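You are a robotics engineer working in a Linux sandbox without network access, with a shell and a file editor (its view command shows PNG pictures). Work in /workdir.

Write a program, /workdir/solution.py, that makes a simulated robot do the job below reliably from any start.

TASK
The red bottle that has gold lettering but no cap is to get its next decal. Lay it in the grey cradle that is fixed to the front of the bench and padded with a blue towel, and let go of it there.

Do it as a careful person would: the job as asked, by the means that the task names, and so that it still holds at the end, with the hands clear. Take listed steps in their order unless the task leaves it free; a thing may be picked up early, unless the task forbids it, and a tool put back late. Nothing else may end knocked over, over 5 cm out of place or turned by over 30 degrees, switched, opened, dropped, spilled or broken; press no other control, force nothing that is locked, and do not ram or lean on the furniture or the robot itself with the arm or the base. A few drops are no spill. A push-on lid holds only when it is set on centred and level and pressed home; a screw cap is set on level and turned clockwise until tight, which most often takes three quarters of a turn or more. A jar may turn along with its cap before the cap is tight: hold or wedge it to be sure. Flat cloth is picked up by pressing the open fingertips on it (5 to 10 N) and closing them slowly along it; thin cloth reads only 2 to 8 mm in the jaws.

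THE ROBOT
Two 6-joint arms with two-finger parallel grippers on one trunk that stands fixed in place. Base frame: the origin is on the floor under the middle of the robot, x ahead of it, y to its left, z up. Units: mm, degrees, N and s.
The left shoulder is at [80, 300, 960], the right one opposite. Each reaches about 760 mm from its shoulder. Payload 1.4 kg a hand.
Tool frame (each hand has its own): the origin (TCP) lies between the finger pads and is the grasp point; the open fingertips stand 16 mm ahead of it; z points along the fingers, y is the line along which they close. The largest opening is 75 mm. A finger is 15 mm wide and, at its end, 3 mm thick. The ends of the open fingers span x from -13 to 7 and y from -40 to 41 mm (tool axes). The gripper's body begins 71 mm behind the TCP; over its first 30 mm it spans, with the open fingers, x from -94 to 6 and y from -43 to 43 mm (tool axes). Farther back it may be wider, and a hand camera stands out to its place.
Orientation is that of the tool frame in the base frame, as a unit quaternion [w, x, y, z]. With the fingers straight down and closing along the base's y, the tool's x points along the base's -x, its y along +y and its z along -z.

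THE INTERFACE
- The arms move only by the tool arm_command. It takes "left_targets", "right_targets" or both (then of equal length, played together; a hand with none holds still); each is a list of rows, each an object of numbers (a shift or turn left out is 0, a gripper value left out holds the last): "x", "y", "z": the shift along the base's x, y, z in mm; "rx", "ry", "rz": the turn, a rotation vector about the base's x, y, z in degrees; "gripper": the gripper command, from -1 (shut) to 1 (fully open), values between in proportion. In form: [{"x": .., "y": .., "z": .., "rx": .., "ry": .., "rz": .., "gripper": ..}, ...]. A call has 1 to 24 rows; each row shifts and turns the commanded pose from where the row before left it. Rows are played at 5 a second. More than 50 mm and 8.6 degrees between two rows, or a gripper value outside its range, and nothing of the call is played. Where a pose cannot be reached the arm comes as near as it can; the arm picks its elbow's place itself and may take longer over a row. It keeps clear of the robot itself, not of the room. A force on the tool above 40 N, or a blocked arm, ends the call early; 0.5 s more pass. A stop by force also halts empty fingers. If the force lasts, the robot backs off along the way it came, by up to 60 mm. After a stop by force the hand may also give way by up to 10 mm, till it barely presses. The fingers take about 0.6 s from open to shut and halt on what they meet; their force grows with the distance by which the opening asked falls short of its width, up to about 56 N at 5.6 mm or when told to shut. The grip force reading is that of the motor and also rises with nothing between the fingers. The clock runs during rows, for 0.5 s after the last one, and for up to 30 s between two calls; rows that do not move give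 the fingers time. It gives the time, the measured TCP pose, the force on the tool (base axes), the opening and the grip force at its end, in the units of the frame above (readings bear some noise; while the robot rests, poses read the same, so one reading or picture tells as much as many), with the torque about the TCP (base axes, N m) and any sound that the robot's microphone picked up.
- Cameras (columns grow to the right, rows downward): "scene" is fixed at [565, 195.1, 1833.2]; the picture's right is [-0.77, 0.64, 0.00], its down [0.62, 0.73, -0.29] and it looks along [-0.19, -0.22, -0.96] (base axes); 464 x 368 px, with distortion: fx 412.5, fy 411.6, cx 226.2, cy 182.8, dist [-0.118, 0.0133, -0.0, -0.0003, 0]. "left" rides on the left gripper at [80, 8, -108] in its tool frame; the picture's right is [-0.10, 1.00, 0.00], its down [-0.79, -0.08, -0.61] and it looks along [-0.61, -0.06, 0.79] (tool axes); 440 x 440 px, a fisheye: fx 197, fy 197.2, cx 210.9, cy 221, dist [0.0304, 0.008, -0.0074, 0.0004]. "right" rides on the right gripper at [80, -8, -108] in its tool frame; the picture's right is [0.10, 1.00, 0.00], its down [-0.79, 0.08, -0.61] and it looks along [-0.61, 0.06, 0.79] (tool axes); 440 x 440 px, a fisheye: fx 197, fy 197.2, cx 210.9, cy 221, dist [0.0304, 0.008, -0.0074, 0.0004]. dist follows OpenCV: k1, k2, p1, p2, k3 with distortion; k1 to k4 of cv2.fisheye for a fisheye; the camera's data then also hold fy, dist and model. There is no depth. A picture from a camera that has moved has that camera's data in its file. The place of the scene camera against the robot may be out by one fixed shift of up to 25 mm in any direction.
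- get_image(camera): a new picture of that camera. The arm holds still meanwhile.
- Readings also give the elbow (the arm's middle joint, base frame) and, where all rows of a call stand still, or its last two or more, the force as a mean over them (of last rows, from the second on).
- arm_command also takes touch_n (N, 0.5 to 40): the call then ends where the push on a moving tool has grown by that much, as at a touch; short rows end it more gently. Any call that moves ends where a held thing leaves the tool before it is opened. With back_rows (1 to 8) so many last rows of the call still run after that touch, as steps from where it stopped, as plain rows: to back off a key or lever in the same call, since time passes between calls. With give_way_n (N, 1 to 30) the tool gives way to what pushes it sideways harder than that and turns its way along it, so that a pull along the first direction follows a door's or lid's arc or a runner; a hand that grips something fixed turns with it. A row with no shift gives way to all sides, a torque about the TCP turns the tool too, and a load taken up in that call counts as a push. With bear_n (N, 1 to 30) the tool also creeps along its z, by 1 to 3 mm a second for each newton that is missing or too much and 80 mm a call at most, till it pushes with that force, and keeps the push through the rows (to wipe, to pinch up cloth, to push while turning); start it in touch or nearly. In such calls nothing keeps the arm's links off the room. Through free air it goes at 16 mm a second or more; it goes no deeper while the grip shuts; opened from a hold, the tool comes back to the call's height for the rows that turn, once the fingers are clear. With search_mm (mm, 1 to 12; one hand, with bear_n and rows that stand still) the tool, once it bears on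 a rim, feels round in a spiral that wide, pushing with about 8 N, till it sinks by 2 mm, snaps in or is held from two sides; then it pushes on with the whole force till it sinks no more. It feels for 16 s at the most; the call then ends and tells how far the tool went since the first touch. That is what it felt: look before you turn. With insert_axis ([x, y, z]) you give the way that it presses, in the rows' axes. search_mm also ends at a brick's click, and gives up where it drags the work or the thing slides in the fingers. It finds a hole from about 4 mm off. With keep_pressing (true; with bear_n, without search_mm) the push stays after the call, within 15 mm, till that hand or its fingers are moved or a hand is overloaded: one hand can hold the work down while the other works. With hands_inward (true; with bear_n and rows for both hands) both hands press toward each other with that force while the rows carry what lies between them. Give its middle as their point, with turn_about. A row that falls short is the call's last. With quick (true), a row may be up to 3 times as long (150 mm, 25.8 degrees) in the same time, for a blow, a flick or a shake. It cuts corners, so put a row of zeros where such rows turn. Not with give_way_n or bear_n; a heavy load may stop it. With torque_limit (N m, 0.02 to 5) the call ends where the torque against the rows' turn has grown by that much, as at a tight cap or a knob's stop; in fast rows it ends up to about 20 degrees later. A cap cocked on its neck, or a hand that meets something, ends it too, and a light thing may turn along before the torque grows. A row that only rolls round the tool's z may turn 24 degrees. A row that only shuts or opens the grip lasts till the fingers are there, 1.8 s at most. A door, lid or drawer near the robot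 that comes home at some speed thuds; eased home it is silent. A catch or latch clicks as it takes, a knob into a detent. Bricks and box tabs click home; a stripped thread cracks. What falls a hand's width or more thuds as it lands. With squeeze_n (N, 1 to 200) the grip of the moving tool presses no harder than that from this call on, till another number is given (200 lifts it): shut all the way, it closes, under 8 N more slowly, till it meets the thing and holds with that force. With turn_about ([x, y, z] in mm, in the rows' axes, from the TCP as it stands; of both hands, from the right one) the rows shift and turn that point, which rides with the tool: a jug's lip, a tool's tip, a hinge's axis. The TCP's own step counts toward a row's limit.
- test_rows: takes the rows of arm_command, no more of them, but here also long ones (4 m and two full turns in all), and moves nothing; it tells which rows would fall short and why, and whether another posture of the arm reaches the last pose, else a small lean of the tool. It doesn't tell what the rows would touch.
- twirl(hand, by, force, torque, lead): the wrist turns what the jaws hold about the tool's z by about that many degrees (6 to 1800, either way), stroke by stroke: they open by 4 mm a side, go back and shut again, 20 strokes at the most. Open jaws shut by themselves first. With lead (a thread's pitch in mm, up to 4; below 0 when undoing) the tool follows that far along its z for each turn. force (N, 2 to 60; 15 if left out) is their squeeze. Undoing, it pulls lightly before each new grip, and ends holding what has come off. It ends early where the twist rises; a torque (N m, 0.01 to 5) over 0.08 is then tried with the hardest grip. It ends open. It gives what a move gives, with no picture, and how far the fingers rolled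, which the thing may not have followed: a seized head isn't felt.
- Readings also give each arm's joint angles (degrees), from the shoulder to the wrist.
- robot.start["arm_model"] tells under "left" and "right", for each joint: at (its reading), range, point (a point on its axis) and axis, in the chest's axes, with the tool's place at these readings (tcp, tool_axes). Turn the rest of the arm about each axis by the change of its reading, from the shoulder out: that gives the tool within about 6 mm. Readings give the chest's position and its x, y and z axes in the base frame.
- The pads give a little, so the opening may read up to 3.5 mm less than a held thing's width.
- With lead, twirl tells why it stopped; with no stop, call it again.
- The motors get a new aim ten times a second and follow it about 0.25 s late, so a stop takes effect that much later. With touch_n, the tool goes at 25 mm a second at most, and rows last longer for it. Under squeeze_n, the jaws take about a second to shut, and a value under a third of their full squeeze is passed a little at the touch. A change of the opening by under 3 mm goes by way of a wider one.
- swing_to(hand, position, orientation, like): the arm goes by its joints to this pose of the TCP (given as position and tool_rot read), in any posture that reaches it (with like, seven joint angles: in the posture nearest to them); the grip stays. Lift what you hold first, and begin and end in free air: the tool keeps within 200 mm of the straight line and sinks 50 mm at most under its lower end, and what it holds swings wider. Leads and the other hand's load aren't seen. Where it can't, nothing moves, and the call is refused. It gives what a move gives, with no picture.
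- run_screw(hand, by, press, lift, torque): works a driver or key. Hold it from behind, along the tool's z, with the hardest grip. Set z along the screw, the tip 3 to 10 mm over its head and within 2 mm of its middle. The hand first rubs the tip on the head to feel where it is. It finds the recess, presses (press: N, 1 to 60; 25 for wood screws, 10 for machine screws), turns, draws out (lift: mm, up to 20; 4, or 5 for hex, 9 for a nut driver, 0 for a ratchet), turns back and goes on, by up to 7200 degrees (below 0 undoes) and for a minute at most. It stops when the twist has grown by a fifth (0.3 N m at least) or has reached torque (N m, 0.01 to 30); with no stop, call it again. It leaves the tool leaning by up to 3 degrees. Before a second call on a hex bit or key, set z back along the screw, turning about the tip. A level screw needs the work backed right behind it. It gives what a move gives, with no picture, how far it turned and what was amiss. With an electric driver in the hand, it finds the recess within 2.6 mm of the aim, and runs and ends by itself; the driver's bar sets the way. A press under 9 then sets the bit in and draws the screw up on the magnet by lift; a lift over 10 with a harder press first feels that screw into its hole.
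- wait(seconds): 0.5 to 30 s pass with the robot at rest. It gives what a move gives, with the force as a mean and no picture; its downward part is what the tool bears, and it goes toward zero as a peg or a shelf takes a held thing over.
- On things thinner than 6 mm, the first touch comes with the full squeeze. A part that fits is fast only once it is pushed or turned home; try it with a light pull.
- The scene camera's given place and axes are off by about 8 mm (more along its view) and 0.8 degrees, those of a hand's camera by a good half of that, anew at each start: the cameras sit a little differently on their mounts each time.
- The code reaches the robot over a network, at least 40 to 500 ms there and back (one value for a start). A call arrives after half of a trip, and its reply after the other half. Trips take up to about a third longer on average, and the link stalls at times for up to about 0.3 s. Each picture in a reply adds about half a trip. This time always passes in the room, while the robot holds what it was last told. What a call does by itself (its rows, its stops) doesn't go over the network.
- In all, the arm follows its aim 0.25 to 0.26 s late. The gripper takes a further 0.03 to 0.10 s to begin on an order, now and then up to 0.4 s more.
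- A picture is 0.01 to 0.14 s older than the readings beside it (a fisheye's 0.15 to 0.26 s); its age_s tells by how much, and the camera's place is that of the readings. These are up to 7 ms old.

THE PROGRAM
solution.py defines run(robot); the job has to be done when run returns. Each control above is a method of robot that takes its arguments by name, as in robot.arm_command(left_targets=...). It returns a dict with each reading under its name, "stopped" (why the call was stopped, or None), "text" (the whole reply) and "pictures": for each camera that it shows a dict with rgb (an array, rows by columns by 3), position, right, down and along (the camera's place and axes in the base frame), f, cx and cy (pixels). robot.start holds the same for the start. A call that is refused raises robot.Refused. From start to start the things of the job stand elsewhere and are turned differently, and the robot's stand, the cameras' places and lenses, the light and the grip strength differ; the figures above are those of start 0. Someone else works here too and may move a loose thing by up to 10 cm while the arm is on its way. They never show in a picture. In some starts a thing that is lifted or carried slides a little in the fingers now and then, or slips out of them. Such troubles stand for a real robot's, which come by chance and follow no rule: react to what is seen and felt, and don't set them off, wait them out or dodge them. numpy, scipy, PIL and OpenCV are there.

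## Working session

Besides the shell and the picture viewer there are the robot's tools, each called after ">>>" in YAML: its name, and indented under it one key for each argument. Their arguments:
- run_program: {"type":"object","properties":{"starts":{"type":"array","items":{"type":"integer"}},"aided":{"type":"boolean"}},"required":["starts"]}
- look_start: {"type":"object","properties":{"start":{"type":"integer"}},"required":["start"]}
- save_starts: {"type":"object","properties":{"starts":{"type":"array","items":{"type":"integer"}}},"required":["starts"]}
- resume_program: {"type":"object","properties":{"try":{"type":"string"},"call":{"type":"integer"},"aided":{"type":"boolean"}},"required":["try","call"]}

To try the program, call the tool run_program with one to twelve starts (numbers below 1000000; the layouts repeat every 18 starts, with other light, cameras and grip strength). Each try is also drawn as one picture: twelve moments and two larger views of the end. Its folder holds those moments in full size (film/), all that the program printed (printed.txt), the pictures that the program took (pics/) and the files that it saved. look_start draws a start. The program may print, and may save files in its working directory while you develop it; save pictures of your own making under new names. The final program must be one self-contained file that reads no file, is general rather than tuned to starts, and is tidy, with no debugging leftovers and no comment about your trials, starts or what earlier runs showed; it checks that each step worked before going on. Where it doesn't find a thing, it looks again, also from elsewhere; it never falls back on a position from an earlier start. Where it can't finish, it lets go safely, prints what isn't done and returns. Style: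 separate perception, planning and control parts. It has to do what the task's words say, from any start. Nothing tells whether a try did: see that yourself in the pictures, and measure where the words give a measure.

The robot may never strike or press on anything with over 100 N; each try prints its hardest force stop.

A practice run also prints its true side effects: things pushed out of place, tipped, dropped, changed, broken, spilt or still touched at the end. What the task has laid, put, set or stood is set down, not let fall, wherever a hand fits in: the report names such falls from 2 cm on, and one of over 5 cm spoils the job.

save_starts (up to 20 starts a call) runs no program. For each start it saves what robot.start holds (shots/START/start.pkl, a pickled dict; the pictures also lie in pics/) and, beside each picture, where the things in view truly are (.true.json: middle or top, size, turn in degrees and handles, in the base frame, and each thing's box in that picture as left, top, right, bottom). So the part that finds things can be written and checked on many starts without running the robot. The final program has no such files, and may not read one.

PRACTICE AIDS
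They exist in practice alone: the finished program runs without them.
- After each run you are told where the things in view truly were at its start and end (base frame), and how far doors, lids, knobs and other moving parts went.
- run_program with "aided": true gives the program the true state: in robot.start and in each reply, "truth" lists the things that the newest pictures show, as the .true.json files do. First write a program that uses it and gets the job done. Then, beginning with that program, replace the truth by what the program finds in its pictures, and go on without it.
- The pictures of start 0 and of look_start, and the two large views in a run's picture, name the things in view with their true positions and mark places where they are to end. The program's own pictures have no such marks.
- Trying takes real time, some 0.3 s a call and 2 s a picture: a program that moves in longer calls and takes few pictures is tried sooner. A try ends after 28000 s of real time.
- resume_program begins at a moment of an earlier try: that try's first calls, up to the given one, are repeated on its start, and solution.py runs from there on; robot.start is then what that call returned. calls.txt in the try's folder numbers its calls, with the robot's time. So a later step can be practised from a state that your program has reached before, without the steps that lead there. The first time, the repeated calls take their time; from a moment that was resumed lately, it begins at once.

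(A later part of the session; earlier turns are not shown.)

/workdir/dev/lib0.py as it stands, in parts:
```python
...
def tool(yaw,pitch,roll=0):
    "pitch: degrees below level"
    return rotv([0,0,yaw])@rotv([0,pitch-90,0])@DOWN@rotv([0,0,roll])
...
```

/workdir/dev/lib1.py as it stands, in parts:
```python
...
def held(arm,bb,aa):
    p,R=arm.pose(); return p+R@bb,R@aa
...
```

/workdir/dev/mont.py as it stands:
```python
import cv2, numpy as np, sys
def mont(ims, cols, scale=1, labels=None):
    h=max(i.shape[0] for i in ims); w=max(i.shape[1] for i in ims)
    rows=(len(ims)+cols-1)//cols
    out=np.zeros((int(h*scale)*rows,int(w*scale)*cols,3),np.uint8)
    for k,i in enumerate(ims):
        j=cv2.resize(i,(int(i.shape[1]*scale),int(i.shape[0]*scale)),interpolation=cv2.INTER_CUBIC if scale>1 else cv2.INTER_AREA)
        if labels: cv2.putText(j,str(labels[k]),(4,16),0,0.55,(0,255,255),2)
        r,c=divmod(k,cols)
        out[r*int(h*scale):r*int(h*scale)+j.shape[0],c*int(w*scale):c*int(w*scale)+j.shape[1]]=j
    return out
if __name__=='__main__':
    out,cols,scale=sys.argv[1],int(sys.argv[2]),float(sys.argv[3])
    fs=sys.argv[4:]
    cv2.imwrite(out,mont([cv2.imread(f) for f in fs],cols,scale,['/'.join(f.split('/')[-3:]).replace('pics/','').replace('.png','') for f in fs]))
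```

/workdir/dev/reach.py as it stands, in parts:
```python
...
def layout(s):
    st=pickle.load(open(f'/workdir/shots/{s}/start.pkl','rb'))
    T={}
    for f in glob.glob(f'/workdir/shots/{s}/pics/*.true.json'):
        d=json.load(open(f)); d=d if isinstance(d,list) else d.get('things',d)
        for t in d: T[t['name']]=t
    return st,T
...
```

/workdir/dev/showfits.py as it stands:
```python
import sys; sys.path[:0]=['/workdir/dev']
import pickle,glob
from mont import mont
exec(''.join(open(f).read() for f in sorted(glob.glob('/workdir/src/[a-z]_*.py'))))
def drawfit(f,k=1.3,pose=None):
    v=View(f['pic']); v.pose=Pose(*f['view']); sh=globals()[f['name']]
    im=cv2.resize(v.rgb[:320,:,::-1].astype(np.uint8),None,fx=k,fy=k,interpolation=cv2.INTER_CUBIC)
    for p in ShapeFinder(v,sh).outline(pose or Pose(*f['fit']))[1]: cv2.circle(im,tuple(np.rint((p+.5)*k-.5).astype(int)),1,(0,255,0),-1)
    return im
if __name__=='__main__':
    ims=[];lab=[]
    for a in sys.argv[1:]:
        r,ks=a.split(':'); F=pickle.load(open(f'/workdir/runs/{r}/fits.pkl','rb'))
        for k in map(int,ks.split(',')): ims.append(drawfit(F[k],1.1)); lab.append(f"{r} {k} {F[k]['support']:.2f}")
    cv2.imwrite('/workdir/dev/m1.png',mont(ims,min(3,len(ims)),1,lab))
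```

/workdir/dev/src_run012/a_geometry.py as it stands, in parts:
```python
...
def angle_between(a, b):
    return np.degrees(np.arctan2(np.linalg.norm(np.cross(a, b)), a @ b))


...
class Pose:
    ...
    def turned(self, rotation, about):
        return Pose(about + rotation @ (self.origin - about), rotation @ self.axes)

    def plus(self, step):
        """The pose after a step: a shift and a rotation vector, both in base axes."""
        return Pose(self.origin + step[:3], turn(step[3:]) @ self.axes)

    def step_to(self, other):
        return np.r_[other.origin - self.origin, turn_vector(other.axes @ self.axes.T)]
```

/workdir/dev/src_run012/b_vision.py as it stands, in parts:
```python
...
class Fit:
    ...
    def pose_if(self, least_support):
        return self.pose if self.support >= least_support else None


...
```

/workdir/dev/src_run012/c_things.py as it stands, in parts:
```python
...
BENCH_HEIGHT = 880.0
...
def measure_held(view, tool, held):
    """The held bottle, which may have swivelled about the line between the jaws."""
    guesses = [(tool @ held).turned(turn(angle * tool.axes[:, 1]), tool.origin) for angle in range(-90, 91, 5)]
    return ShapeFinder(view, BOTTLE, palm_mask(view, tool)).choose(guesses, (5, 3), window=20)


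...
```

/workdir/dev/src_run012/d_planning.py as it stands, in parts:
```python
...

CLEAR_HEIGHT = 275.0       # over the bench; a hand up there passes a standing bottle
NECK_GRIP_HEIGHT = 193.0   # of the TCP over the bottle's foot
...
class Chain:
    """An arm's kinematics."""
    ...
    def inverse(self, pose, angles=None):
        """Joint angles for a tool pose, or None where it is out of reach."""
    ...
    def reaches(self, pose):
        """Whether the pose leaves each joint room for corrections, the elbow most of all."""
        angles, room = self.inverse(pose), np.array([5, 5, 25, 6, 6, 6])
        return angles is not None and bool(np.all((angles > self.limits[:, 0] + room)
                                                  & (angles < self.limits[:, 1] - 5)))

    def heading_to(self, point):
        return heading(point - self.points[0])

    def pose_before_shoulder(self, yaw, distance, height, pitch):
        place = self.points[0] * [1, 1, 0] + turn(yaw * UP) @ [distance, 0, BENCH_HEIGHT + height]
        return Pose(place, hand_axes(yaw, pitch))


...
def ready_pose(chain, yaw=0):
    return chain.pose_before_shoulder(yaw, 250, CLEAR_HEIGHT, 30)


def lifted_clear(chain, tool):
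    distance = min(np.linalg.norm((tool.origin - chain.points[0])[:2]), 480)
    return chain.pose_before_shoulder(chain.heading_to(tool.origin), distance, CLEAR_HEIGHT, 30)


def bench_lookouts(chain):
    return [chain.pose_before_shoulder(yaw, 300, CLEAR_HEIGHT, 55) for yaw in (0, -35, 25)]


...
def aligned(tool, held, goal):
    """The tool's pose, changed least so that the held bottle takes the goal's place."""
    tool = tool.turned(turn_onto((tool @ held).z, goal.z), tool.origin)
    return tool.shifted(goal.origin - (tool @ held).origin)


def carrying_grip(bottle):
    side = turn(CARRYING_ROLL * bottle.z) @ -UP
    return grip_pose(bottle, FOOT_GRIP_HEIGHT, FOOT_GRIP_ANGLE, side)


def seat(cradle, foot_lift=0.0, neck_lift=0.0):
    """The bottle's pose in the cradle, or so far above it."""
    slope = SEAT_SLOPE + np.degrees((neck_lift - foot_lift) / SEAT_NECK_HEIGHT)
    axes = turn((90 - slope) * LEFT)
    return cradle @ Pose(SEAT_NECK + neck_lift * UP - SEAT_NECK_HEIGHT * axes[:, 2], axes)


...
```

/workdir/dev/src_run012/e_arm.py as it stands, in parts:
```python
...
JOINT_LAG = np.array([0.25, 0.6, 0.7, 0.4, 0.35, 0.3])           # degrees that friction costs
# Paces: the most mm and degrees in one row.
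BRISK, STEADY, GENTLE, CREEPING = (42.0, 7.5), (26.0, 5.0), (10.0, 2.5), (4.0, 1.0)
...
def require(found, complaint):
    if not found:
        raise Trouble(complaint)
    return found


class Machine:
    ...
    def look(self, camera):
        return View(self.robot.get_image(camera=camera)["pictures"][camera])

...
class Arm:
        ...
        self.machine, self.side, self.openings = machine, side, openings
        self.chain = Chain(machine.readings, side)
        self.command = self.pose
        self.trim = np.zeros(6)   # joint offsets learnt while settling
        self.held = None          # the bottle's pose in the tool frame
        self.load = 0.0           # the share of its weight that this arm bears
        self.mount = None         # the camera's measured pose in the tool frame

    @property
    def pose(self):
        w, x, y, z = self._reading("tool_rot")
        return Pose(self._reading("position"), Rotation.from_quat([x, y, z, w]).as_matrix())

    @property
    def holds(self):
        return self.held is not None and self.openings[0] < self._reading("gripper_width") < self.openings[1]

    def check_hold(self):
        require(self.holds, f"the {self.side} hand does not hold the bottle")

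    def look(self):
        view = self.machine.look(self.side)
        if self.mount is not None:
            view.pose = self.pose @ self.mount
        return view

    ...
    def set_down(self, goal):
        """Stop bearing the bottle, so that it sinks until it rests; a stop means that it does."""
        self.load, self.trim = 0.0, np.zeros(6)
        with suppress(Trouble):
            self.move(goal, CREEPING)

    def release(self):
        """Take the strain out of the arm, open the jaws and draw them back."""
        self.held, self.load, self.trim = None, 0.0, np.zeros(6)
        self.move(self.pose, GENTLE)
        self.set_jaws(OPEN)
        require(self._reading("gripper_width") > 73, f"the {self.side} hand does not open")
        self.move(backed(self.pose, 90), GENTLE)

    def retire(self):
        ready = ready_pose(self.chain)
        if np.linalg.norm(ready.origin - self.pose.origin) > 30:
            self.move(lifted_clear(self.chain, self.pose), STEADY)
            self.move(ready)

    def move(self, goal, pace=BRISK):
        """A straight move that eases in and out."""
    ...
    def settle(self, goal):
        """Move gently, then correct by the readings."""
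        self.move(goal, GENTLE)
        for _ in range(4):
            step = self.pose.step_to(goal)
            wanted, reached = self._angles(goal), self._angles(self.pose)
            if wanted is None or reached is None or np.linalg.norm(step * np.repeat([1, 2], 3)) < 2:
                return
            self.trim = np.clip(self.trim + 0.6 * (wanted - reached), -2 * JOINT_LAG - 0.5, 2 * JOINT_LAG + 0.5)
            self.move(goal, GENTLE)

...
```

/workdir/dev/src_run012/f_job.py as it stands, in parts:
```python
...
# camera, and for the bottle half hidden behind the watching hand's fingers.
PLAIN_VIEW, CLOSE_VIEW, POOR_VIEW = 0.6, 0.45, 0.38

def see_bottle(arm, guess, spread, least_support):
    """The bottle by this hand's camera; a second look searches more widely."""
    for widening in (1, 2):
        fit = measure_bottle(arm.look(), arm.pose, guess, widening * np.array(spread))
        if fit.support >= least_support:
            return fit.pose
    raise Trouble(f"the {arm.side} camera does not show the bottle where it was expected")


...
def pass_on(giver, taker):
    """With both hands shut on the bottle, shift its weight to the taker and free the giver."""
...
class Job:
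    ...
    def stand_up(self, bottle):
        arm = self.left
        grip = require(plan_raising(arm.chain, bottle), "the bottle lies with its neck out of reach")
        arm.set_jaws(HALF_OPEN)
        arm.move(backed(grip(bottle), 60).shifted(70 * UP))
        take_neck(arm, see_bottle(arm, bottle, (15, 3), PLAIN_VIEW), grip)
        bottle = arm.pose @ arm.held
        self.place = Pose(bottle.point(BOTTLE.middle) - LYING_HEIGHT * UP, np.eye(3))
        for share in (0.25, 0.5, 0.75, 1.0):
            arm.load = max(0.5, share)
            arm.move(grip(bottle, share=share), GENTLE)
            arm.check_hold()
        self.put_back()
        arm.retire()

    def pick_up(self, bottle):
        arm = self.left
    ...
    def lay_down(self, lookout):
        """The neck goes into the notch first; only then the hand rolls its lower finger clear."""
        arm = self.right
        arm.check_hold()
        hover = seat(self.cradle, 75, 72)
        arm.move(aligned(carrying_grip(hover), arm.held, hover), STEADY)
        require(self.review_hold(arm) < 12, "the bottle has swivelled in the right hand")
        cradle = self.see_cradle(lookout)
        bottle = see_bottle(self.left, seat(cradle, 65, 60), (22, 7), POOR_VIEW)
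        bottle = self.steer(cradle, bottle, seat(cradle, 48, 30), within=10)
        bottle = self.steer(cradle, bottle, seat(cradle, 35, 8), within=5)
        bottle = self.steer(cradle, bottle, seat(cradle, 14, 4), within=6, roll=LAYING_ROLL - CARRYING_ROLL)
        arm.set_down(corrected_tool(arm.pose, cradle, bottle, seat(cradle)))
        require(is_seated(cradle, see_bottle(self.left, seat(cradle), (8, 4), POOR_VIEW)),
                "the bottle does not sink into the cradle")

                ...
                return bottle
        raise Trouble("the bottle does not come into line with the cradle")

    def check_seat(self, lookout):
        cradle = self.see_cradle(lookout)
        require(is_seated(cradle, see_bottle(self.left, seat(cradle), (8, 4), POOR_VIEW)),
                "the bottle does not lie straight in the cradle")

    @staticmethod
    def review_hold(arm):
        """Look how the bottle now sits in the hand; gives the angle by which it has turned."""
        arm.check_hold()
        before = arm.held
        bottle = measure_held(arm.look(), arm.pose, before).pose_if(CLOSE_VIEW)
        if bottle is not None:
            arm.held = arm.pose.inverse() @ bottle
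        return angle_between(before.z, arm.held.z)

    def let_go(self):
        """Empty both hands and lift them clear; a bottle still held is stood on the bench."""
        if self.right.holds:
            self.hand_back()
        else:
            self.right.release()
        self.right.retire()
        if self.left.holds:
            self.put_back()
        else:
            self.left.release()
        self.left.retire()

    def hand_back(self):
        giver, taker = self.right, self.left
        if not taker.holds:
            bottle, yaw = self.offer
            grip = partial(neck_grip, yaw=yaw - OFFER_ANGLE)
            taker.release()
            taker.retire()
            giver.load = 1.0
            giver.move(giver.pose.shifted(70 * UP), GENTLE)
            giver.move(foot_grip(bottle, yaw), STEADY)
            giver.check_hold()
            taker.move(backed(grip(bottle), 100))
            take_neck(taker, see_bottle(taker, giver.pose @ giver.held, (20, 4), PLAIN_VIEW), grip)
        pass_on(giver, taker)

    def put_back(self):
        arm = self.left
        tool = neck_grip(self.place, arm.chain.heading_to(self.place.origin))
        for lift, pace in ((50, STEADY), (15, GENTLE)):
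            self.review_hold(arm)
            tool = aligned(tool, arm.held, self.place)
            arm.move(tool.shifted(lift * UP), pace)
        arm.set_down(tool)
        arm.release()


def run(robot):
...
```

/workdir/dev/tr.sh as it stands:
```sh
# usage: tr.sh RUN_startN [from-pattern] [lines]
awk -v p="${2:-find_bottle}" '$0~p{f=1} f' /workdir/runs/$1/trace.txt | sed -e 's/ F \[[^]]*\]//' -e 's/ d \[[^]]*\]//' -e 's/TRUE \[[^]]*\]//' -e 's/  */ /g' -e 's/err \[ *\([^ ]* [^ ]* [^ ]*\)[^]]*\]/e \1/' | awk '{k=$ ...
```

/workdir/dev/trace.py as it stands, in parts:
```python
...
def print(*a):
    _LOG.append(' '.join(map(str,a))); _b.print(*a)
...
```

```bash
cd /workdir && sh dev/tr.sh 013_start4 'hand_over' 105 | sed -e 's/load.*//' -e 's/ c \[[^]]*\] tilt [^|]*//' | grep -v '>> lay_down\|CRADLE'
```

```text
 >> hand_over
[22] 33.6 l to [ 484. 180. 1220.] e -1.6 -0.5 1. w 25.9 57.4 
[23] pic left rel [ 36. 263. 253.] tilt 18 yaw 148.0
 fit#8 BOTTLE 0.85| h 192.9 off [ 0. 0.2 -0.1] alpha 107.5 side 0.4
[24] 37.4 r to [ 402. 59. 1067.] e 0.7 0.9 0.1 w 74.9 0.0 
[25] pic right rel [ 36. 263. 253.] tilt 18 yaw 148.0
 fit#9 BOTTLE 0.83| h 7.4 off [25.2 -1.4 90.8] alpha 74.5 side 0.7
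[26] 40.6 r to [ 430. 97. 1038.] e 0.1 0.5 2.4 w 74.9 0.1 
[28] pic right rel [ 37. 263. 253.] tilt 18 yaw 148.0
 fit#10 BOTTLE 0.81| h -7.4 off [10.5 -1.7 39.3] alpha 75.1 side -0.4
[29] 45.1 r to [ 455. 130. 1031.] e 0.1 -0.2 0.6 w 74.9 0.0 
[30] pic right rel [ 37. 263. 254.] tilt 18 yaw 148.0
 fit#11 BOTTLE 0.73| h 0.5 off [0.3 0.7 1.3] alpha 75.8 side -0.4
[31] 47.7 r to [ 461. 142. 1064.] e 0.5 -0.1 0.6 w 74.9 0.1 
[32] pic right rel [ 37. 263. 254.] tilt 18 yaw 148.0
 fit#12 BOTTLE 0.50| h 34.6 off [-0.6 0.2 -2.4] alpha 75.2 side -0.4
[33] grip right_targets -1.0 -> 25.9 71.1
[34] 52.0 r to [ 461. 142. 1064.] e 0.7 -0.4 1.3 w 71.1 57.1 
[35] 54.4 l to [ 483. 180. 1210.] e -1.4 0.3 3.2 w 25.9 57.1 
[36] 55.8 l to [ 482. 180. 1214.] e 0.1 0.2 -0.6 w 25.9 57.8 
[37] grip left_targets 1.0 -> 74.9 71.1
[38] 61.3 l to [ 407. 220. 1242.] e -0.5 0.7 3.6 w 74.9 0.1 
[39] 65.5 r to [ 367. -79. 1025.] e -2.4 -2.3 -3.4 w 70.8 56.0 
[40] pic right rel [ -4. 21. 166.] tilt 74 yaw 157.0
 fit#13 Xchoose 0.48| h 35.1 off [-1.4 1.1 -4.2] alpha 71.2 side -0.0
[41] 68.7 l to [ 408. 39. 1085.] e -0.1 -0.4 0.6 w 74.9 0.1 
[42] pic left rel [ -4. 21. 166.] tilt 74 yaw 157.0
[43] pic left rel [ -4. 21. 166.] tilt 74 yaw 157.0
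 fit#15 BOTTLE 0.51 in cradle [ -4.7 19.7 166.1] tilt 74.9 hd 1.9 seatmiss [15. 16. 79. 13. 22. 72.]
[44] 71.5 r to [ 368. -77. 1024.] e -2.5 -0.7 -3.2 w 70.8 56.6 
[45] pic right rel [ -3. 18. 165.] tilt 73 yaw 156.0
 fit#16 Xchoose 0.53| h 35.2 off [ 7. -2.7 3.5] alpha 26.7 side -1.0
[46] 75.2 r to [ 366. -88. 1030.] e -0.8 -1. -2.6 w 70.8 55.5 
[47] pic right rel [-32. -36. 177.] tilt 70 yaw 159.0
 fit#17 Xchoose 0.50| h 32.6 off [-0.1 0.3 -1.1] alpha 83.1 side 2.9
[48] 79.3 r to [ 365. -80. 1024.] e -0.6 -0.9 -0.7 w 70.8 55.0 
[49] pic right rel [ -2. 31. 161.] tilt 78 yaw 148.0
 fit#18 Xchoose 0.41| h 34.6 off [-1.3 1.2 -3.8] alpha 71.5 side -0.0
[50] 81.6 l to [ 353. 39. 1065.] e -0.1 2. -0.3 w 74.9 0.1 
[51] pic left rel [ -2. 31. 161.] tilt 78 yaw 148.0
[52] pic left rel [ -1. 31. 161.] tilt 78 yaw 148.0
 fit#20 BOTTLE 0.61 in cradle [ 0.7 31. 162.5] tilt 79.0 hd 6.7 seatmiss [11. 19. 82. 7. 40. 62.]
Starting over: INJECTED lay.
 >> let_go
 >> hand_back
[53] 84.3 l to [ 353. 41. 1065.] e 0.2 1.3 -0.4 w 74.9 0.0 
[54] grip left_targets 1.0 -> 74.9 70.8
[55] 88.9 l to [ 293. 95. 1106.] e -0.9 0.8 3.8 w 74.9 0.1 
[56] 90.7 l to [ 292. 96. 1155.] e 0.7 0.7 -0.5 w 74.9 0.1 
[57] 93.1 l to [ 310. 300. 1155.] e 2.6 1.2 3.7 w 74.9 0.0 
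[58] 96.1 r to [ 365. -81. 1094.] e -0.8 -0.1 -1.9 w 70.8 55.7 
[59] 100.6 r to [ 459. 142. 1069.] e -2.8 -2.3 -4.4 w 70.8 55.6 
[60] 102.7 l to [ 402. 225. 1254.] e 0.7 0.7 -0.4 w 74.9 0.0 
[61] pic left rel [ 33. 262. 252.] tilt 21 yaw 149.0
 fit#21 BOTTLE 0.74| h 225.0 off [-28. -0.9 89.3] alpha 107.4 side 2.3
[62] 105.2 l to [ 449. 198. 1251.] e -0.4 0.7 -0.1 w 74.9 0.1 
[63] pic left rel [ 33. 262. 252.] tilt 21 yaw 149.0
 fit#22 BOTTLE 0.87| h 222.1 off [-11.2 7.1 40.5] alpha 105.6 side 0.4
[64] 108.2 l to [ 484. 180. 1218.] e 0.5 0.4 -2.1 w 74.9 0.0 
[69] pic left rel [ 33. 263. 253.] tilt 21 yaw 150.0
 fit#23 BOTTLE 0.85| h 189.0 off [ 0.4 -1.7 -1.5] alpha 106.6 side -0.1
[70] 116.4 l to [ 484. 181. 1219.] e 0.4 -0. -0. w 74.9 0.1 
[71] pic left rel [ 33. 263. 253.] tilt 21 yaw 150.0
 fit#24 BOTTLE 0.86| h 192.6 off [ 0.1 1.4 -0.3] alpha 106.9 side 0.1
[72] grip left_targets -1.0 -> 25.9 70.8
[73] 120.4 l to [ 484. 181. 1219.] e -0.4 -0.9 1.6 w 25.9 57.1 
[74] 123.5 r to [ 456. 141. 1054.] e -1.6 1.3 7.1 w 70.8 55.7 
[75] 125.2 r to [ 454. 142. 1062.] e -1.4 0.5 -0.4 w 70.8 56.0 
[76] grip right_targets 1.0 -> 25.9 75.0
[77] 129.8 r to [ 403. 69. 1074.] e -1.2 1.1 -2.6 w 75.0 0.1 
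[78] 132.1 r to [ 386. 53. 1155.] e -0.9 0.5 -1.7 w 75.0 0.0 
[79] 135.2 r to [ 310. -300. 1155.] e -2.2 -0.5 -0.7 w 75.0 0.0 
 >> put_back
[80] pic left rel [ 29. 265. 248.] tilt 20 yaw 150.0
 fit#25 Xchoose 0.85| h 192.6 off [ 0.3 0.1 -0.9] alpha 108.1 side -0.1
[81] 138.1 l to [ 503. 242. 1123.] e -2.4 0.8 -4. w 25.9 57.2 
[82] pic left rel [ 67. 351. 146.] tilt 1 yaw 166.0
 fit#26 Xchoose 0.92| h 192.9 off [ 0.3 -0.2 -1. ] alpha 108.3 side -0.4
[83] 140.9 l to [ 504. 242. 1089.] e -2.8 0.4 -5.3 w 25.9 57.1 
[84] 145.2 l to [ 504. 242. 1074.] e -0.8 0.9 -0.5 w 25.9 57.6 
[85] 146.7 l to [ 503. 243. 1073.] e 0. 0.2 0.3 w 25.9 56.9 
[86] grip left_targets 1.0 -> 74.6 75.0
[87] 151.7 l to [ 418. 254. 1102.] e -0.8 0.9 0.8 w 74.6 0.0 
[88] 153.6 l to [ 418. 255. 1155.] e 1.8 2.1 0.7 w 74.6 0.1 
[89] 155.5 l to [ 310. 300. 1155.] e -1.8 0.6 1.5 w 74.6 0.1 
[90] pic scene rel [ 70. 348. 102.] tilt 0 yaw 165.0
 >> find_bottle
[91] pic scene rel [ 70. 348. 102.] tilt 0 yaw 165.0
 fit#27 Xchoose 0.95
 fit#28 Xchoose 0.88
[92] 158.2 l to [ 394. 273. 1145.] e 0.1 1.2 -0.7 w 74.6 0.1 
[93] pic left rel [ 70. 348. 102.] tilt 0 yaw 165.0
 fit#29 BOTTLE 0.86| h 260.8 off [-55. -28.9 104.1] alpha 118.2 side -1.4
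 gold 0.162 cap 0.00
 >> pick_up
[94] 161.1 l to [ 470. 243. 1105.] e -0.7 1.3 -3. w 74.6 0.1 
[95] pic left rel [ 70. 348. 102.] tilt 0 yaw 165.0
 fit#30 BOTTLE 0.98| h 220.8 off [-11.5 -0.3 32.4] alpha 109.6 side 0.2
[96] 163.9 l to [ 503. 240. 1074.] e -0.6 0.6 -4. w 74.6 0.1 
```

```bash
cd /workdir && sh dev/tr.sh 013_start6 'grip left' 22; echo; sh dev/tr.sh 013_start8 'hand_over' 24
```

```text
[21] grip left_targets -1.0 -> 26.7 74.8
[22] 38.6 l to [ 519. 254. 1159.] e -0.3 0.8 0.4 w 26.3 55.9 load 1.0
[23] grip left_targets 1.0 -> 74.3 74.8
[24] grip left_targets -1.0 -> 0.2 74.8
Starting over: the left hand does not hold the bottle.
 >> let_go
[25] 44.3 r to [ 308. -300. 1152.] e -0.1 -0.2 -0.2 w 74.8 0.1 load 0.0
[26] grip right_targets 1.0 -> 0.2 74.8
[27] 49.5 r to [ 230. -299. 1197.] e -3.7 -0.2 3.4 w 74.8 0.1 load 0.0
[28] 51.5 r to [ 227. -300. 1155.] e -1.4 0.2 -1.7 w 74.8 0.1 load 0.0
[29] 53.6 r to [ 310. -300. 1155.] e 0.5 0.5 -1.5 w 74.8 0.1 load 0.0
[30] 55.3 l to [ 526. 254. 1196.] e 0. -0.4 0.5 w 0.2 42.7 load 0.0
[31] grip left_targets 1.0 -> 75.0 74.8
[32] 61.1 l to [ 437. 261. 1206.] e -0.5 0.3 -0.6 w 75.0 0.1 load 0.0
[33] 63.6 l to [ 436. 262. 1155.] e 0.5 0.6 0.4 w 75.0 0.0 load 0.0
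[34] 66.0 l to [ 310. 300. 1155.] e -1.8 0.4 -1.1 w 75.0 0.0 load 0.0
[35] pic scene rel [185. 314. 39.] tilt 86 yaw -90.0
 >> find_bottle
[36] pic scene rel [185. 314. 39.] tilt 86 yaw -90.0
 fit#9 Xchoose 1.00 c [657.1 270.4 912.5] tilt 86.4 hd 0
 fit#10 Xchoose 0.75 c [ 797.7 -488.4 975.3] tilt 1.2 hd -132
 fit#11 Xchoose 0.83 c [ 696.2 -491.7 975. ] tilt 3.2 hd 111

 >> hand_over
[28] 38.7 l to [ 545. 163. 1220.] e -2.5 -1.6 2.3 w 26.2 53.6 load 1.0
 !! ['heard: thud']
[29] grip left_targets 1.0 -> 75.1 74.7
[30] grip left_targets -1.0 -> 0.0 74.7
Starting over: the left hand does not hold the bottle.
 >> let_go
[31] 43.4 r to [ 308. -299. 1153.] e 0.1 -0.4 0. w 74.7 0.0 load 0.0
[32] grip right_targets 1.0 -> 0.0 74.7
[33] 47.8 r to [ 230. -299. 1199.] e -1.9 0. 2.2 w 74.7 0.1 load 0.0
[34] 49.4 r to [ 228. -299. 1155.] e -1.8 0.8 -1.5 w 74.7 0.1 load 0.0
[35] 51.2 r to [ 310. -300. 1155.] e 2.5 1.1 -3.2 w 74.7 0.0 load 0.0
[36] 52.6 l to [ 545. 158. 1253.] e 0.1 0.5 -0.3 w 0.0 39.8 load 0.0
[37] grip left_targets 1.0 -> 75.3 74.7
[38] 57.4 l to [ 472. 206. 1275.] e 0.2 0.7 -1.7 w 75.3 0.1 load 0.0
[39] 59.8 l to [ 472. 207. 1155.] e 0.5 0.7 -5.4 w 75.3 0.0 load 0.0
[40] 62.0 l to [ 310. 300. 1155.] e -1. 0.7 1.5 w 75.3 0.2 load 0.0
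[41] pic scene rel [ 28. 229. 105.] tilt 5 yaw -27.0
 >> find_bottle
[42] pic scene rel [ 28. 229. 105.] tilt 5 yaw -27.0
 fit#10 Xchoose 0.96 c [512.1 133.1 986.7] tilt 1.6 hd 95
 fit#11 Xchoose 0.94 c [ 704. -543.4 979.7] tilt 2.1 hd -72
 fit#12 Xchoose 0.77 c [ 808.9 -550.8 969. ] tilt 3.1 hd -73
[43] 64.8 l to [ 418. 169. 1145.] e 0.2 -1. 1.9 w 75.3 0.0 load 0.0
```

```bash
cd /workdir && sh dev/tr.sh 013_start4 '^.10[0-9]. .* r to' 30 | sed -e 's/load.*//' -e 's/ c \[[^]]*\] tilt [^|]*//' | grep -v 'pic'; cd dev; python3 showfits.py 013_start4:12,13,16,37,38,39
```

```text
[104] 179.5 r to [ 402. 63. 1068.] e -1.3 1.2 -1. w 75.0 0.0 
 fit#33 BOTTLE 0.81| h 6.4 off [22.4 -2.2 92.2] alpha 76.3 side 0.4
[106] 182.7 r to [ 430. 102. 1039.] e -1. 2.1 -1.2 w 75.0 0.1 
 fit#34 BOTTLE 0.80| h -15.0 off [ 8.7 -3.4 38.9] alpha 77.3 side 0.7
[112] 191.3 r to [ 432. 100. 1040.] e -0.5 -0.9 -5.9 w 75.0 0.0 
 fit#35 BOTTLE 0.88| h -14.6 off [ 8.5 -0.5 39. ] alpha 77.6 side 0.4
[118] 200.1 r to [ 432. 100. 1042.] e -0.6 -0.5 -5.3 w 75.0 0.0 
 fit#36 BOTTLE 0.87| h -11.5 off [ 8.6 -0.5 39.3] alpha 77.7 side 0.5
[124] 208.9 r to [ 432. 100. 1042.] e -2.3 -2.9 -11.1 w 75.0 0.0 
 fit#37 BOTTLE 0.84| h -18.1 off [ 8.2 -0.8 38.8] alpha 78.1 side 0.4
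Starting over: the right hand does not get to the bottle.
 >> let_go
[130] 217.9 r to [ 429. 97. 1030.] e -1.2 -1.5 -6.6 w 75.0 0.0 
[131] grip right_targets 1.0 -> 26.0 75.0
[132] 222.5 r to [ 378. 23. 1041.] e -1.3 -0. -2. w 75.0 0.0 
[133] 224.8 r to [ 377. 23. 1155.] e -0.2 1.7 0. w 75.0 0.1 
[134] 227.7 r to [ 310. -300. 1155.] e -1.6 -0.2 -0.4 w 75.0 0.2 
 >> put_back
 fit#38 Xchoose 0.84| h 192.8 off [ 0.6 0. -1.9] alpha 107.2 side -0.2
[136] 230.6 l to [ 504. 242. 1124.] e -0.1 1. 0. w 26.0 56.9 
 fit#39 Xchoose 0.90| h 193.0 off [ 0.5 -0.3 -1.8] alpha 107.2 side -0.5
[138] 233.1 l to [ 503. 243. 1089.] e -0.4 1.1 -0.9 w 26.0 57.1 
[139] 237.6 l to [ 503. 243. 1074.] e -1. -0.3 0. w 26.0 57.0 
```

View /workdir/dev/m1.png

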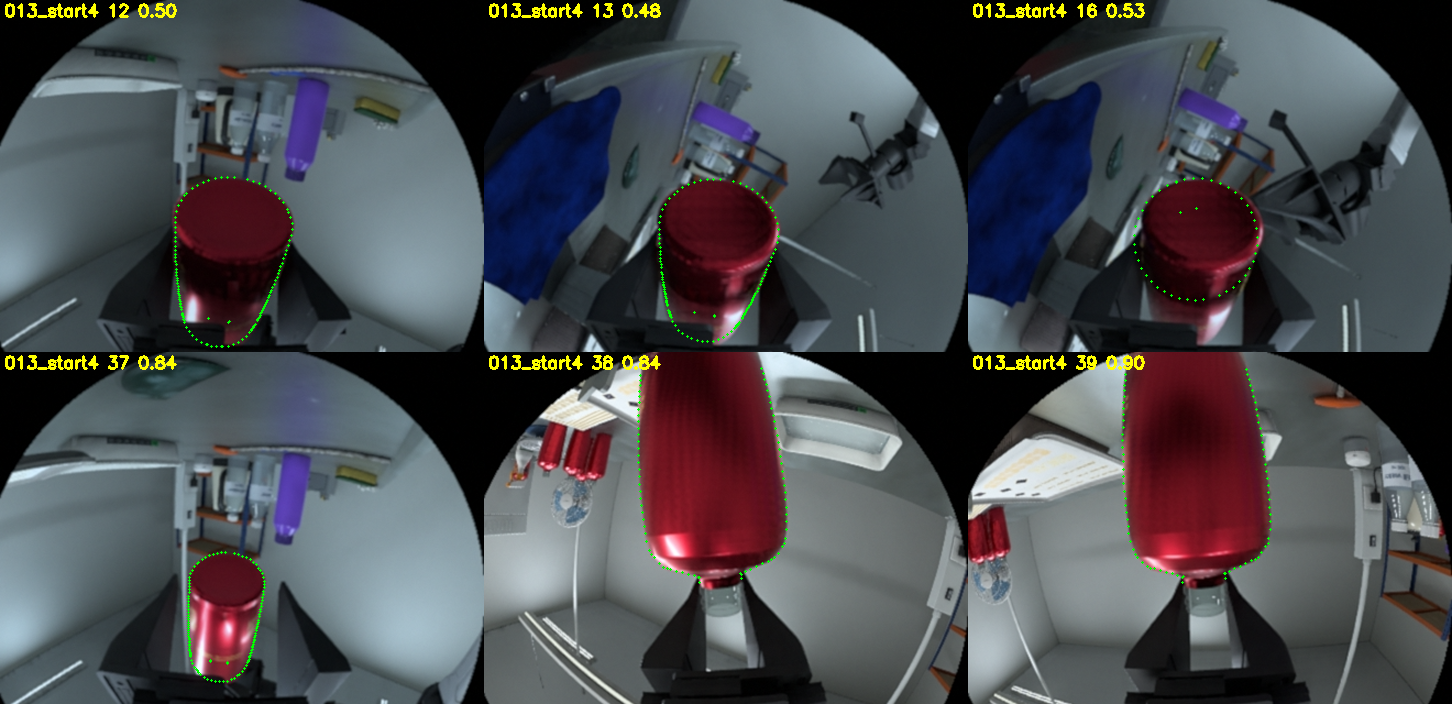

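```bash
cd /workdir && grep -E '^\[(10[4-9]|1[12][0-9]|130)\] [0-9]' runs/013_start4/trace.txt | cut -c1-120
```

```text
[104] 179.5 r to [ 402.   63. 1068.] err [-1.3  1.2 -1.  -2.   0.9 -0.5] F [-2.7, -3.2, -0.2] w 75.0 0.0 load 0.0
[106] 182.7 r to [ 430.  102. 1039.] err [-1.   2.1 -1.2 -1.6  0.9 -0.2] F [-4.3, -4.9, 0.0] w 75.0 0.1 load 0.0
[107] 184.3 r to [ 430.  102. 1039.] err [-1.2 -1.5 -7.1 -1.8  1.5 -0.3] F [1.9, 3.3, 1.6] w 75.0 0.0 load 0.0
[108] 185.9 r to [ 430.  102. 1039.] err [ -3.1  -1.9 -10.2  -1.9   1.7   0.1] F [1.2, 2.2, 1.1] w 75.0 0.1 load 0.0
[109] 187.4 r to [ 430.  102. 1039.] err [-1.3 -1.4 -6.2 -1.5  1.3 -0.1] F [-1.6, 0.2, 0.5] w 75.0 0.1 load 0.0
[110] 189.1 r to [ 430.  102. 1039.] err [-1.9 -1.8 -8.2 -1.4  1.7  0. ] F [0.2, 0.5, 2.3] w 75.0 0.0 load 0.0
[112] 191.3 r to [ 432.  100. 1040.] err [-0.5 -0.9 -5.9 -1.4  1.  -0.1] F [-0.9, -0.4, -1.9] w 75.0 0.0 load 0.0
[113] 193.0 r to [ 432.  100. 1040.] err [ -3.8  -1.7 -12.2  -1.7   2.    0.4] F [1.5, 2.5, -0.1] w 75.0 0.0 load 0.0
[114] 194.7 r to [ 432.  100. 1040.] err [-0.8 -1.8 -7.2 -1.4  1.7 -0.4] F [0.4, -0.2, -2.6] w 75.0 0.1 load 0.0
[115] 196.4 r to [ 432.  100. 1040.] err [ -3.3  -2.6 -12.7  -2.1   2.    0.1] F [4.7, 4.7, 1.1] w 75.0 0.0 load 0.0
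[116] 198.1 r to [ 432.  100. 1040.] err [-1.2 -1.6 -7.4 -1.4  1.6  0.1] F [-0.2, 0.4, -2.3] w 75.0 0.0 load 0.0
[118] 200.1 r to [ 432.  100. 1042.] err [-0.6 -0.5 -5.3 -1.1  1.2 -0.1] F [-0.9, -0.9, -3.1] w 75.0 0.0 load 0.0
[119] 201.8 r to [ 432.  100. 1042.] err [ -3.   -3.3 -12.3  -1.7   1.9  -0.1] F [1.6, 3.0, -0.4] w 75.0 0.0 load 0.0
[120] 203.5 r to [ 432.  100. 1042.] err [-1.3 -0.8 -5.2 -1.2  1.3  0. ] F [1.7, 1.3, 0.3] w 75.0 0.1 load 0.0
[121] 205.2 r to [ 432.  100. 1042.] err [ -2.6  -2.8 -10.9  -1.8   1.7   0.1] F [1.3, 0.6, 0.6] w 75.0 0.0 load 0.0
[122] 206.9 r to [ 432.  100. 1042.] err [-1.2 -1.5 -6.2 -1.3  1.4  0.1] F [-2.8, -0.4, -1.7] w 75.0 0.1 load 0.0
[124] 208.9 r to [ 432.  100. 1042.] err [ -2.3  -2.9 -11.1  -1.7   1.7  -0.2] F [0.9, 1.5, -0.8] w 75.0 0.0 load 0.0
[125] 210.6 r to [ 432.  100. 1042.] err [-2.2 -1.3 -7.7 -1.5  1.5  0.1] F [0.5, -0.9, -2.2] w 75.0 0.0 load 0.0
[126] 212.4 r to [ 432.  100. 1042.] err [ -3.   -2.9 -11.5  -1.8   1.8  -0. ] F [1.8, 1.5, -2.5] w 75.0 0.2 load 0.0
[127] 214.2 r to [ 432.  100. 1042.] err [-0.5 -1.7 -5.9 -1.2  1.6 -0.1] F [-1.9, -1.6, -2.5] w 75.0 0.0 load 0.0
[128] 215.9 r to [ 432.  100. 1042.] err [ -3.1  -3.2 -12.   -1.8   1.9   0.2] F [1.0, 3.4, 0.2] w 75.0 0.0 load 0.0
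[130] 217.9 r to [ 429.   97. 1030.] err [-1.2 -1.5 -6.6 -2.2  1.4 -0.4] F [0.5, -1.7, -1.5] w 75.0 0.0 load 0.0
```

```bash
cd /workdir && grep -E ' r to |grip right' runs/013_start4/trace.txt | sed -e 's/ F \[[^]]*\]//' -e 's/  */ /g' | head -24| cut -c1-100; echo ...; grep -E ' r to \[ 310' runs/013_start*/trace.txt | sed -e 's/ F \[[^]]*\]//' -e 's/  */ /g' | cut -c10-100
```

```text
[4] 7.6 r to [ 234. -458. 1050.] err [-1.3 0.4 -1.2 0.2 0.4 0. ] w 74.9 0.2 load 0.0
[5] 10.5 r to [ 310. -300. 1155.] err [-1.9 0.2 -1.6 -0.6 0.3 0.1] w 74.9 0.0 load 0.0
[24] 37.4 r to [ 402. 59. 1067.] err [ 0.7 0.9 0.1 -0.3 0.2 0.1] w 74.9 0.0 load 0.0
[26] 40.6 r to [ 430. 97. 1038.] err [ 0.1 0.5 2.4 0.2 -0. -0.1] w 74.9 0.1 load 0.0
[27] 42.3 r to [ 430. 97. 1038.] err [-0.4 -0.2 -1.1 -0.2 -0.4 0.3] w 74.9 0.0 load 0.0
[29] 45.1 r to [ 455. 130. 1031.] err [ 0.1 -0.2 0.6 -0.1 -0.3 0. ] w 74.9 0.0 load 0.0
[31] 47.7 r to [ 461. 142. 1064.] err [ 0.5 -0.1 0.6 -0.1 -0.5 -0.1] w 74.9 0.1 load 0.0
[33] grip right_targets -1.0 -> 25.9 71.1
[34] 52.0 r to [ 461. 142. 1064.] err [ 0.7 -0.4 1.3 0.2 -0.2 -0.1] w 71.1 57.1 load 0.5
[39] 65.5 r to [ 367. -79. 1025.] err [-2.4 -2.3 -3.4 -0.1 0.8 0.2] w 70.8 56.0 load 1.0
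[44] 71.5 r to [ 368. -77. 1024.] err [-2.5 -0.7 -3.2 -0.3 0.7 0.4] w 70.8 56.6 load 1.0
[46] 75.2 r to [ 366. -88. 1030.] err [-0.8 -1. -2.6 -0.7 1.7 1.8] w 70.8 55.5 load 1.0
[48] 79.3 r to [ 365. -80. 1024.] err [-0.6 -0.9 -0.7 -1.3 0.2 2.1] w 70.8 55.0 load 1.0
[58] 96.1 r to [ 365. -81. 1094.] err [-0.8 -0.1 -1.9 -1.2 0.1 1.6] w 70.8 55.7 load 1.0
[59] 100.6 r to [ 459. 142. 1069.] err [-2.8 -2.3 -4.4 -2.9 1.8 -0.6] w 70.8 55.6 load 1.0
[74] 123.5 r to [ 456. 141. 1054.] err [-1.6 1.3 7.1 -0.4 0.2 0.4] w 70.8 55.7 load 0.0
[75] 125.2 r to [ 454. 142. 1062.] err [-1.4 0.5 -0.4 -1.3 1. 0.1] w 70.8 56.0 load 0.0
[76] grip right_targets 1.0 -> 25.9 75.0
[77] 129.8 r to [ 403. 69. 1074.] err [-1.2 1.1 -2.6 -1.9 1. -0.3] w 75.0 0.1 load 0.0
[78] 132.1 r to [ 386. 53. 1155.] err [-0.9 0.5 -1.7 -2. 1.1 -0.3] w 75.0 0.0 load 0.0
[79] 135.2 r to [ 310. -300. 1155.] err [-2.2 -0.5 -0.7 -0.5 2. -0. ] w 75.0 0.0 load 0.0
[104] 179.5 r to [ 402. 63. 1068.] err [-1.3 1.2 -1. -2. 0.9 -0.5] w 75.0 0.0 load 0.0
[106] 182.7 r to [ 430. 102. 1039.] err [-1. 2.1 -1.2 -1.6 0.9 -0.2] w 75.0 0.1 load 0.0
[107] 184.3 r to [ 430. 102. 1039.] err [-1.2 -1.5 -7.1 -1.8 1.5 -0.3] w 75.0 0.0 load 0.0
...
start0/trace.txt:[5] 11.3 r to [ 310. -300. 1155.] err [-3. -0.1 -1.1 0.1 0.3 -0.2] w 75.0 
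start0/trace.txt:[67] 128.2 r to [ 310. -300. 1155.] err [-2.2 0.8 -0.3 -0.2 -0.2 0. ] w 75
start1/trace.txt:[5] 9.6 r to [ 310. -300. 1155.] err [-3.9 0.1 -1.4 0.3 -0. -0.1] w 75.3 0
start1/trace.txt:[40] 59.0 r to [ 310. -300. 1155.] err [-0.8 -0.3 -3.2 0.5 -0. -0.1] w 75.
start1/trace.txt:[106] 161.0 r to [ 310. -300. 1155.] err [-1.5 0.2 -1.1 0.3 0.2 0. ] w 74.
start14/trace.txt:[5] 9.3 r to [ 310. -300. 1155.] err [-2.3 0.4 -1.9 0.2 -0.1 -0. ] w 74.8
start14/trace.txt:[19] 25.0 r to [ 310. -300. 1155.] err [ 0.3 -0.4 -1.8 0.1 0.7 0.1] w 74.
start14/trace.txt:[89] 129.1 r to [ 310. -300. 1155.] err [-1.8 0.9 -1.4 0. 0.2 0.4] w 74.9
start4/trace.txt:[5] 10.5 r to [ 310. -300. 1155.] err [-1.9 0.2 -1.6 -0.6 0.3 0.1] w 74.9 
start4/trace.txt:[79] 135.2 r to [ 310. -300. 1155.] err [-2.2 -0.5 -0.7 -0.5 2. -0. ] w 75
start4/trace.txt:[134] 227.7 r to [ 310. -300. 1155.] err [-1.6 -0.2 -0.4 -0.5 1.7 -0.3] w 
start4/trace.txt:[214] 353.0 r to [ 310. -300. 1155.] err [-2.5 1.5 -1.7 -0.4 2. 0. ] w 75.
start4/trace.txt:[271] 445.6 r to [ 310. -300. 1155.] err [-1.6 0.2 -1.5 -0.1 1.4 -0.1] w 7
start4/trace.txt:[325] 535.1 r to [ 310. -300. 1155.] err [-1.9 -1.2 -0.4 -0.4 1.6 -0.1] w 
start4/trace.txt:[382] 629.2 r to [ 310. -300. 1155.] err [-3. 0.3 0.2 -0.4 1.5 -0.4] w 75.
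start6/trace.txt:[5] 11.3 r to [ 310. -300. 1155.] err [-1.7 0.1 -1.8 -0.1 -0. -0.3] w 74.8
start6/trace.txt:[29] 53.6 r to [ 310. -300. 1155.] err [ 0.5 0.5 -1.5 -0.1 0.7 0.2] w 74.8
start6/trace.txt:[47] 90.8 r to [ 310. -300. 1155.] err [ 0.5 -0.3 -0.2 -0.2 0.4 0. ] w 74.
start6/trace.txt:[65] 128.5 r to [ 310. -300. 1155.] err [ 0. 0.4 -1.9 -0. 0.4 0.3] w 74.8 
start6/trace.txt:[79] 156.5 r to [ 310. -299. 1155.] err [-0.3 0. -0.1 0. 0. 0. ] w 74.8 0.
start6/trace.txt:[83] 166.0 r to [ 310. -300. 1155.] err [ 0.7 0.5 -1.1 0. 0.7 0.2] w 74.8 
start6/trace.txt:[101] 203.4 r to [ 310. -300. 1155.] err [ 0.2 0.2 -0.9 0. 0.5 0. ] w 74.8
start6/trace.txt:[119] 240.8 r to [ 310. -300. 1155.] err [ 1.3 -0.3 -2.9 0.2 0.6 -0. ] w 7
start8/trace.txt:[5] 9.5 r to [ 310. -300. 1155.] err [-1.6 0.6 -0.5 -0.2 -0. 0.1] w 74.7 0
start8/trace.txt:[35] 51.2 r to [ 310. -300. 1155.] err [ 2.5 1.1 -3.2 -0.1 0.7 0.2] w 74.7
start8/trace.txt:[93] 143.7 r to [ 310. -300. 1155.] err [-1.4 1.9 1.1 -0. -0.3 -0.2] w 75.
```

```bash
cd /workdir && python3 - <<'E'
def sub(p,*pairs):
    s=open(p).read()
    for a,b in pairs:
        assert s.count(a)==1,(p,a,s.count(a)); s=s.replace(a,b)
    open(p,'w').write(s)
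sub('src/d_planning.py',("CLEAR_HEIGHT = 275.0 ","CLEAR_HEIGHT = 290.0 "),
('''    return chain.pose_before_shoulder(chain.heading_to(tool.origin), distance, CLEAR_HEIGHT, 30)
''','''    height = max(tool.origin[2] - BENCH_HEIGHT, CLEAR_HEIGHT)
    return chain.pose_before_shoulder(chain.heading_to(tool.origin), distance, height, 30)
'''))
sub('src/e_arm.py',
('''            self.trim = np.clip(self.trim + 0.6 * (wanted - reached), -2 * JOINT_LAG - 0.5, 2 * JOINT_LAG + 0.5)
''','''            self.trim += 0.6 * (wanted - reached)
            self.trim /= max(1, np.abs(self.trim).max() / MOST_TRIM)
'''),
('''# Paces: the''','''MOST_TRIM = 5.0                                                  # degrees
# Paces: the'''),
('''        ready = ready_pose(self.chain)
        if np.linalg.norm(ready.origin - self.pose.origin) > 30:
            self.move(lifted_clear(self.chain, self.pose), STEADY)
            self.move(ready)
''','''        """Go up and back to the ready pose. In free air, a miss there is an error of reckoning."""
        self.move(lifted_clear(self.chain, self.pose), STEADY)
        self.move(ready_pose(self.chain))
        self.command = self.command.plus(ready_pose(self.chain).step_to(self.pose))
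'''),
('''    def check_hold(self):''','''    @property
    def retired(self):
        return np.linalg.norm(ready_pose(self.chain).origin - self.pose.origin) < 30 and self.held is None

    def check_hold(self):'''))
sub('src/f_job.py',
("PLAIN_VIEW, CLOSE_VIEW, POOR_VIEW = 0.6, 0.45, 0.38","PLAIN_VIEW, CLOSE_VIEW, POOR_VIEW = 0.6, 0.33, 0.38"),
('''    """The bottle by this hand's camera; a second look searches more widely."""
    for widening in (1, 2):
''','''    """The bottle by this hand's camera; a second look searches more widely and more strictly."""
    for widening, strictness in ((1, 0.0), (2, 0.06)):
'''),
("fit.support >= least_support:","fit.support >= least_support + strictness:"),
('''        hover = seat(self.cradle, 75, 72)
        arm.move(aligned(carrying_grip(hover), arm.held, hover), STEADY)
        require(self.review_hold(arm) < 12, "the bottle has swivelled in the right hand")
''','''        arm.load = 1.0
        arm.move(carrying_grip(seat(self.cradle, 75, 72)), STEADY)
        arm.check_hold()
'''),
('''    @staticmethod
    def review_hold(arm):
        """Look how the bottle now sits in the hand; gives the angle by which it has turned."""
        arm.check_hold()
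        before = arm.held
        bottle = measure_held(arm.look(), arm.pose, before).pose_if(CLOSE_VIEW)
        if bottle is not None:
            arm.held = arm.pose.inverse() @ bottle
        return angle_between(before.z, arm.held.z)

''',''),
('''            self.review_hold(arm)
''','''            arm.check_hold()
            bottle = measure_held(arm.look(), arm.pose, arm.held).pose_if(PLAIN_VIEW)
            if bottle is not None:
                arm.held = arm.pose.inverse() @ bottle
'''),
('''        if self.right.holds:
            self.hand_back()
        else:
            self.right.release()
        self.right.retire()
        if self.left.holds:
            self.put_back()
        else:
            self.left.release()
        self.left.retire()
''','''        for arm in (self.right, self.left):
            if not arm.holds and not arm.retired:
                arm.release()
                arm.retire()
        if self.right.holds:
            self.hand_back()
        if self.left.holds:
            self.put_back()
'''),
('''            taker.release()
            taker.retire()
''',''),
('''PLAIN_VIEW), grip)
        pass_on(giver, taker)
''','''PLAIN_VIEW), grip)
        pass_on(giver, taker)
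        giver.retire()
'''),
('''        arm.set_down(tool)
        arm.release()
''','''        arm.set_down(tool)
        arm.release()
        arm.retire()
'''),
('''        self.put_back()
        arm.retire()
''','''        self.put_back()
'''))
E
cat > dev/sub.py <<'E'
def sub(p,*pairs):
    s=open(p).read()
    for a,b in pairs:
        assert s.count(a)==1,(p,a,s.count(a)); s=s.replace(a,b)
    open(p,'w').write(s)
E
sh dev/build.sh dev/faults.py; cd dev;  python3 - <<'E'
from reach import *
st,T=layout(0)
L,R=Chain(st,'left'),Chain(st,'right')
print('bench',[L.reaches(p) for p in bench_lookouts(L)],[L.reaches(ready_pose(L,y)) for y in (0,-20,20)],[L.reaches(L.pose_before_shoulder(0,480,h,30)) for h in (290,350,400,420)])
E
```

```text
bench [False, False, False] [True, True, True] [True, True, False, False]
```

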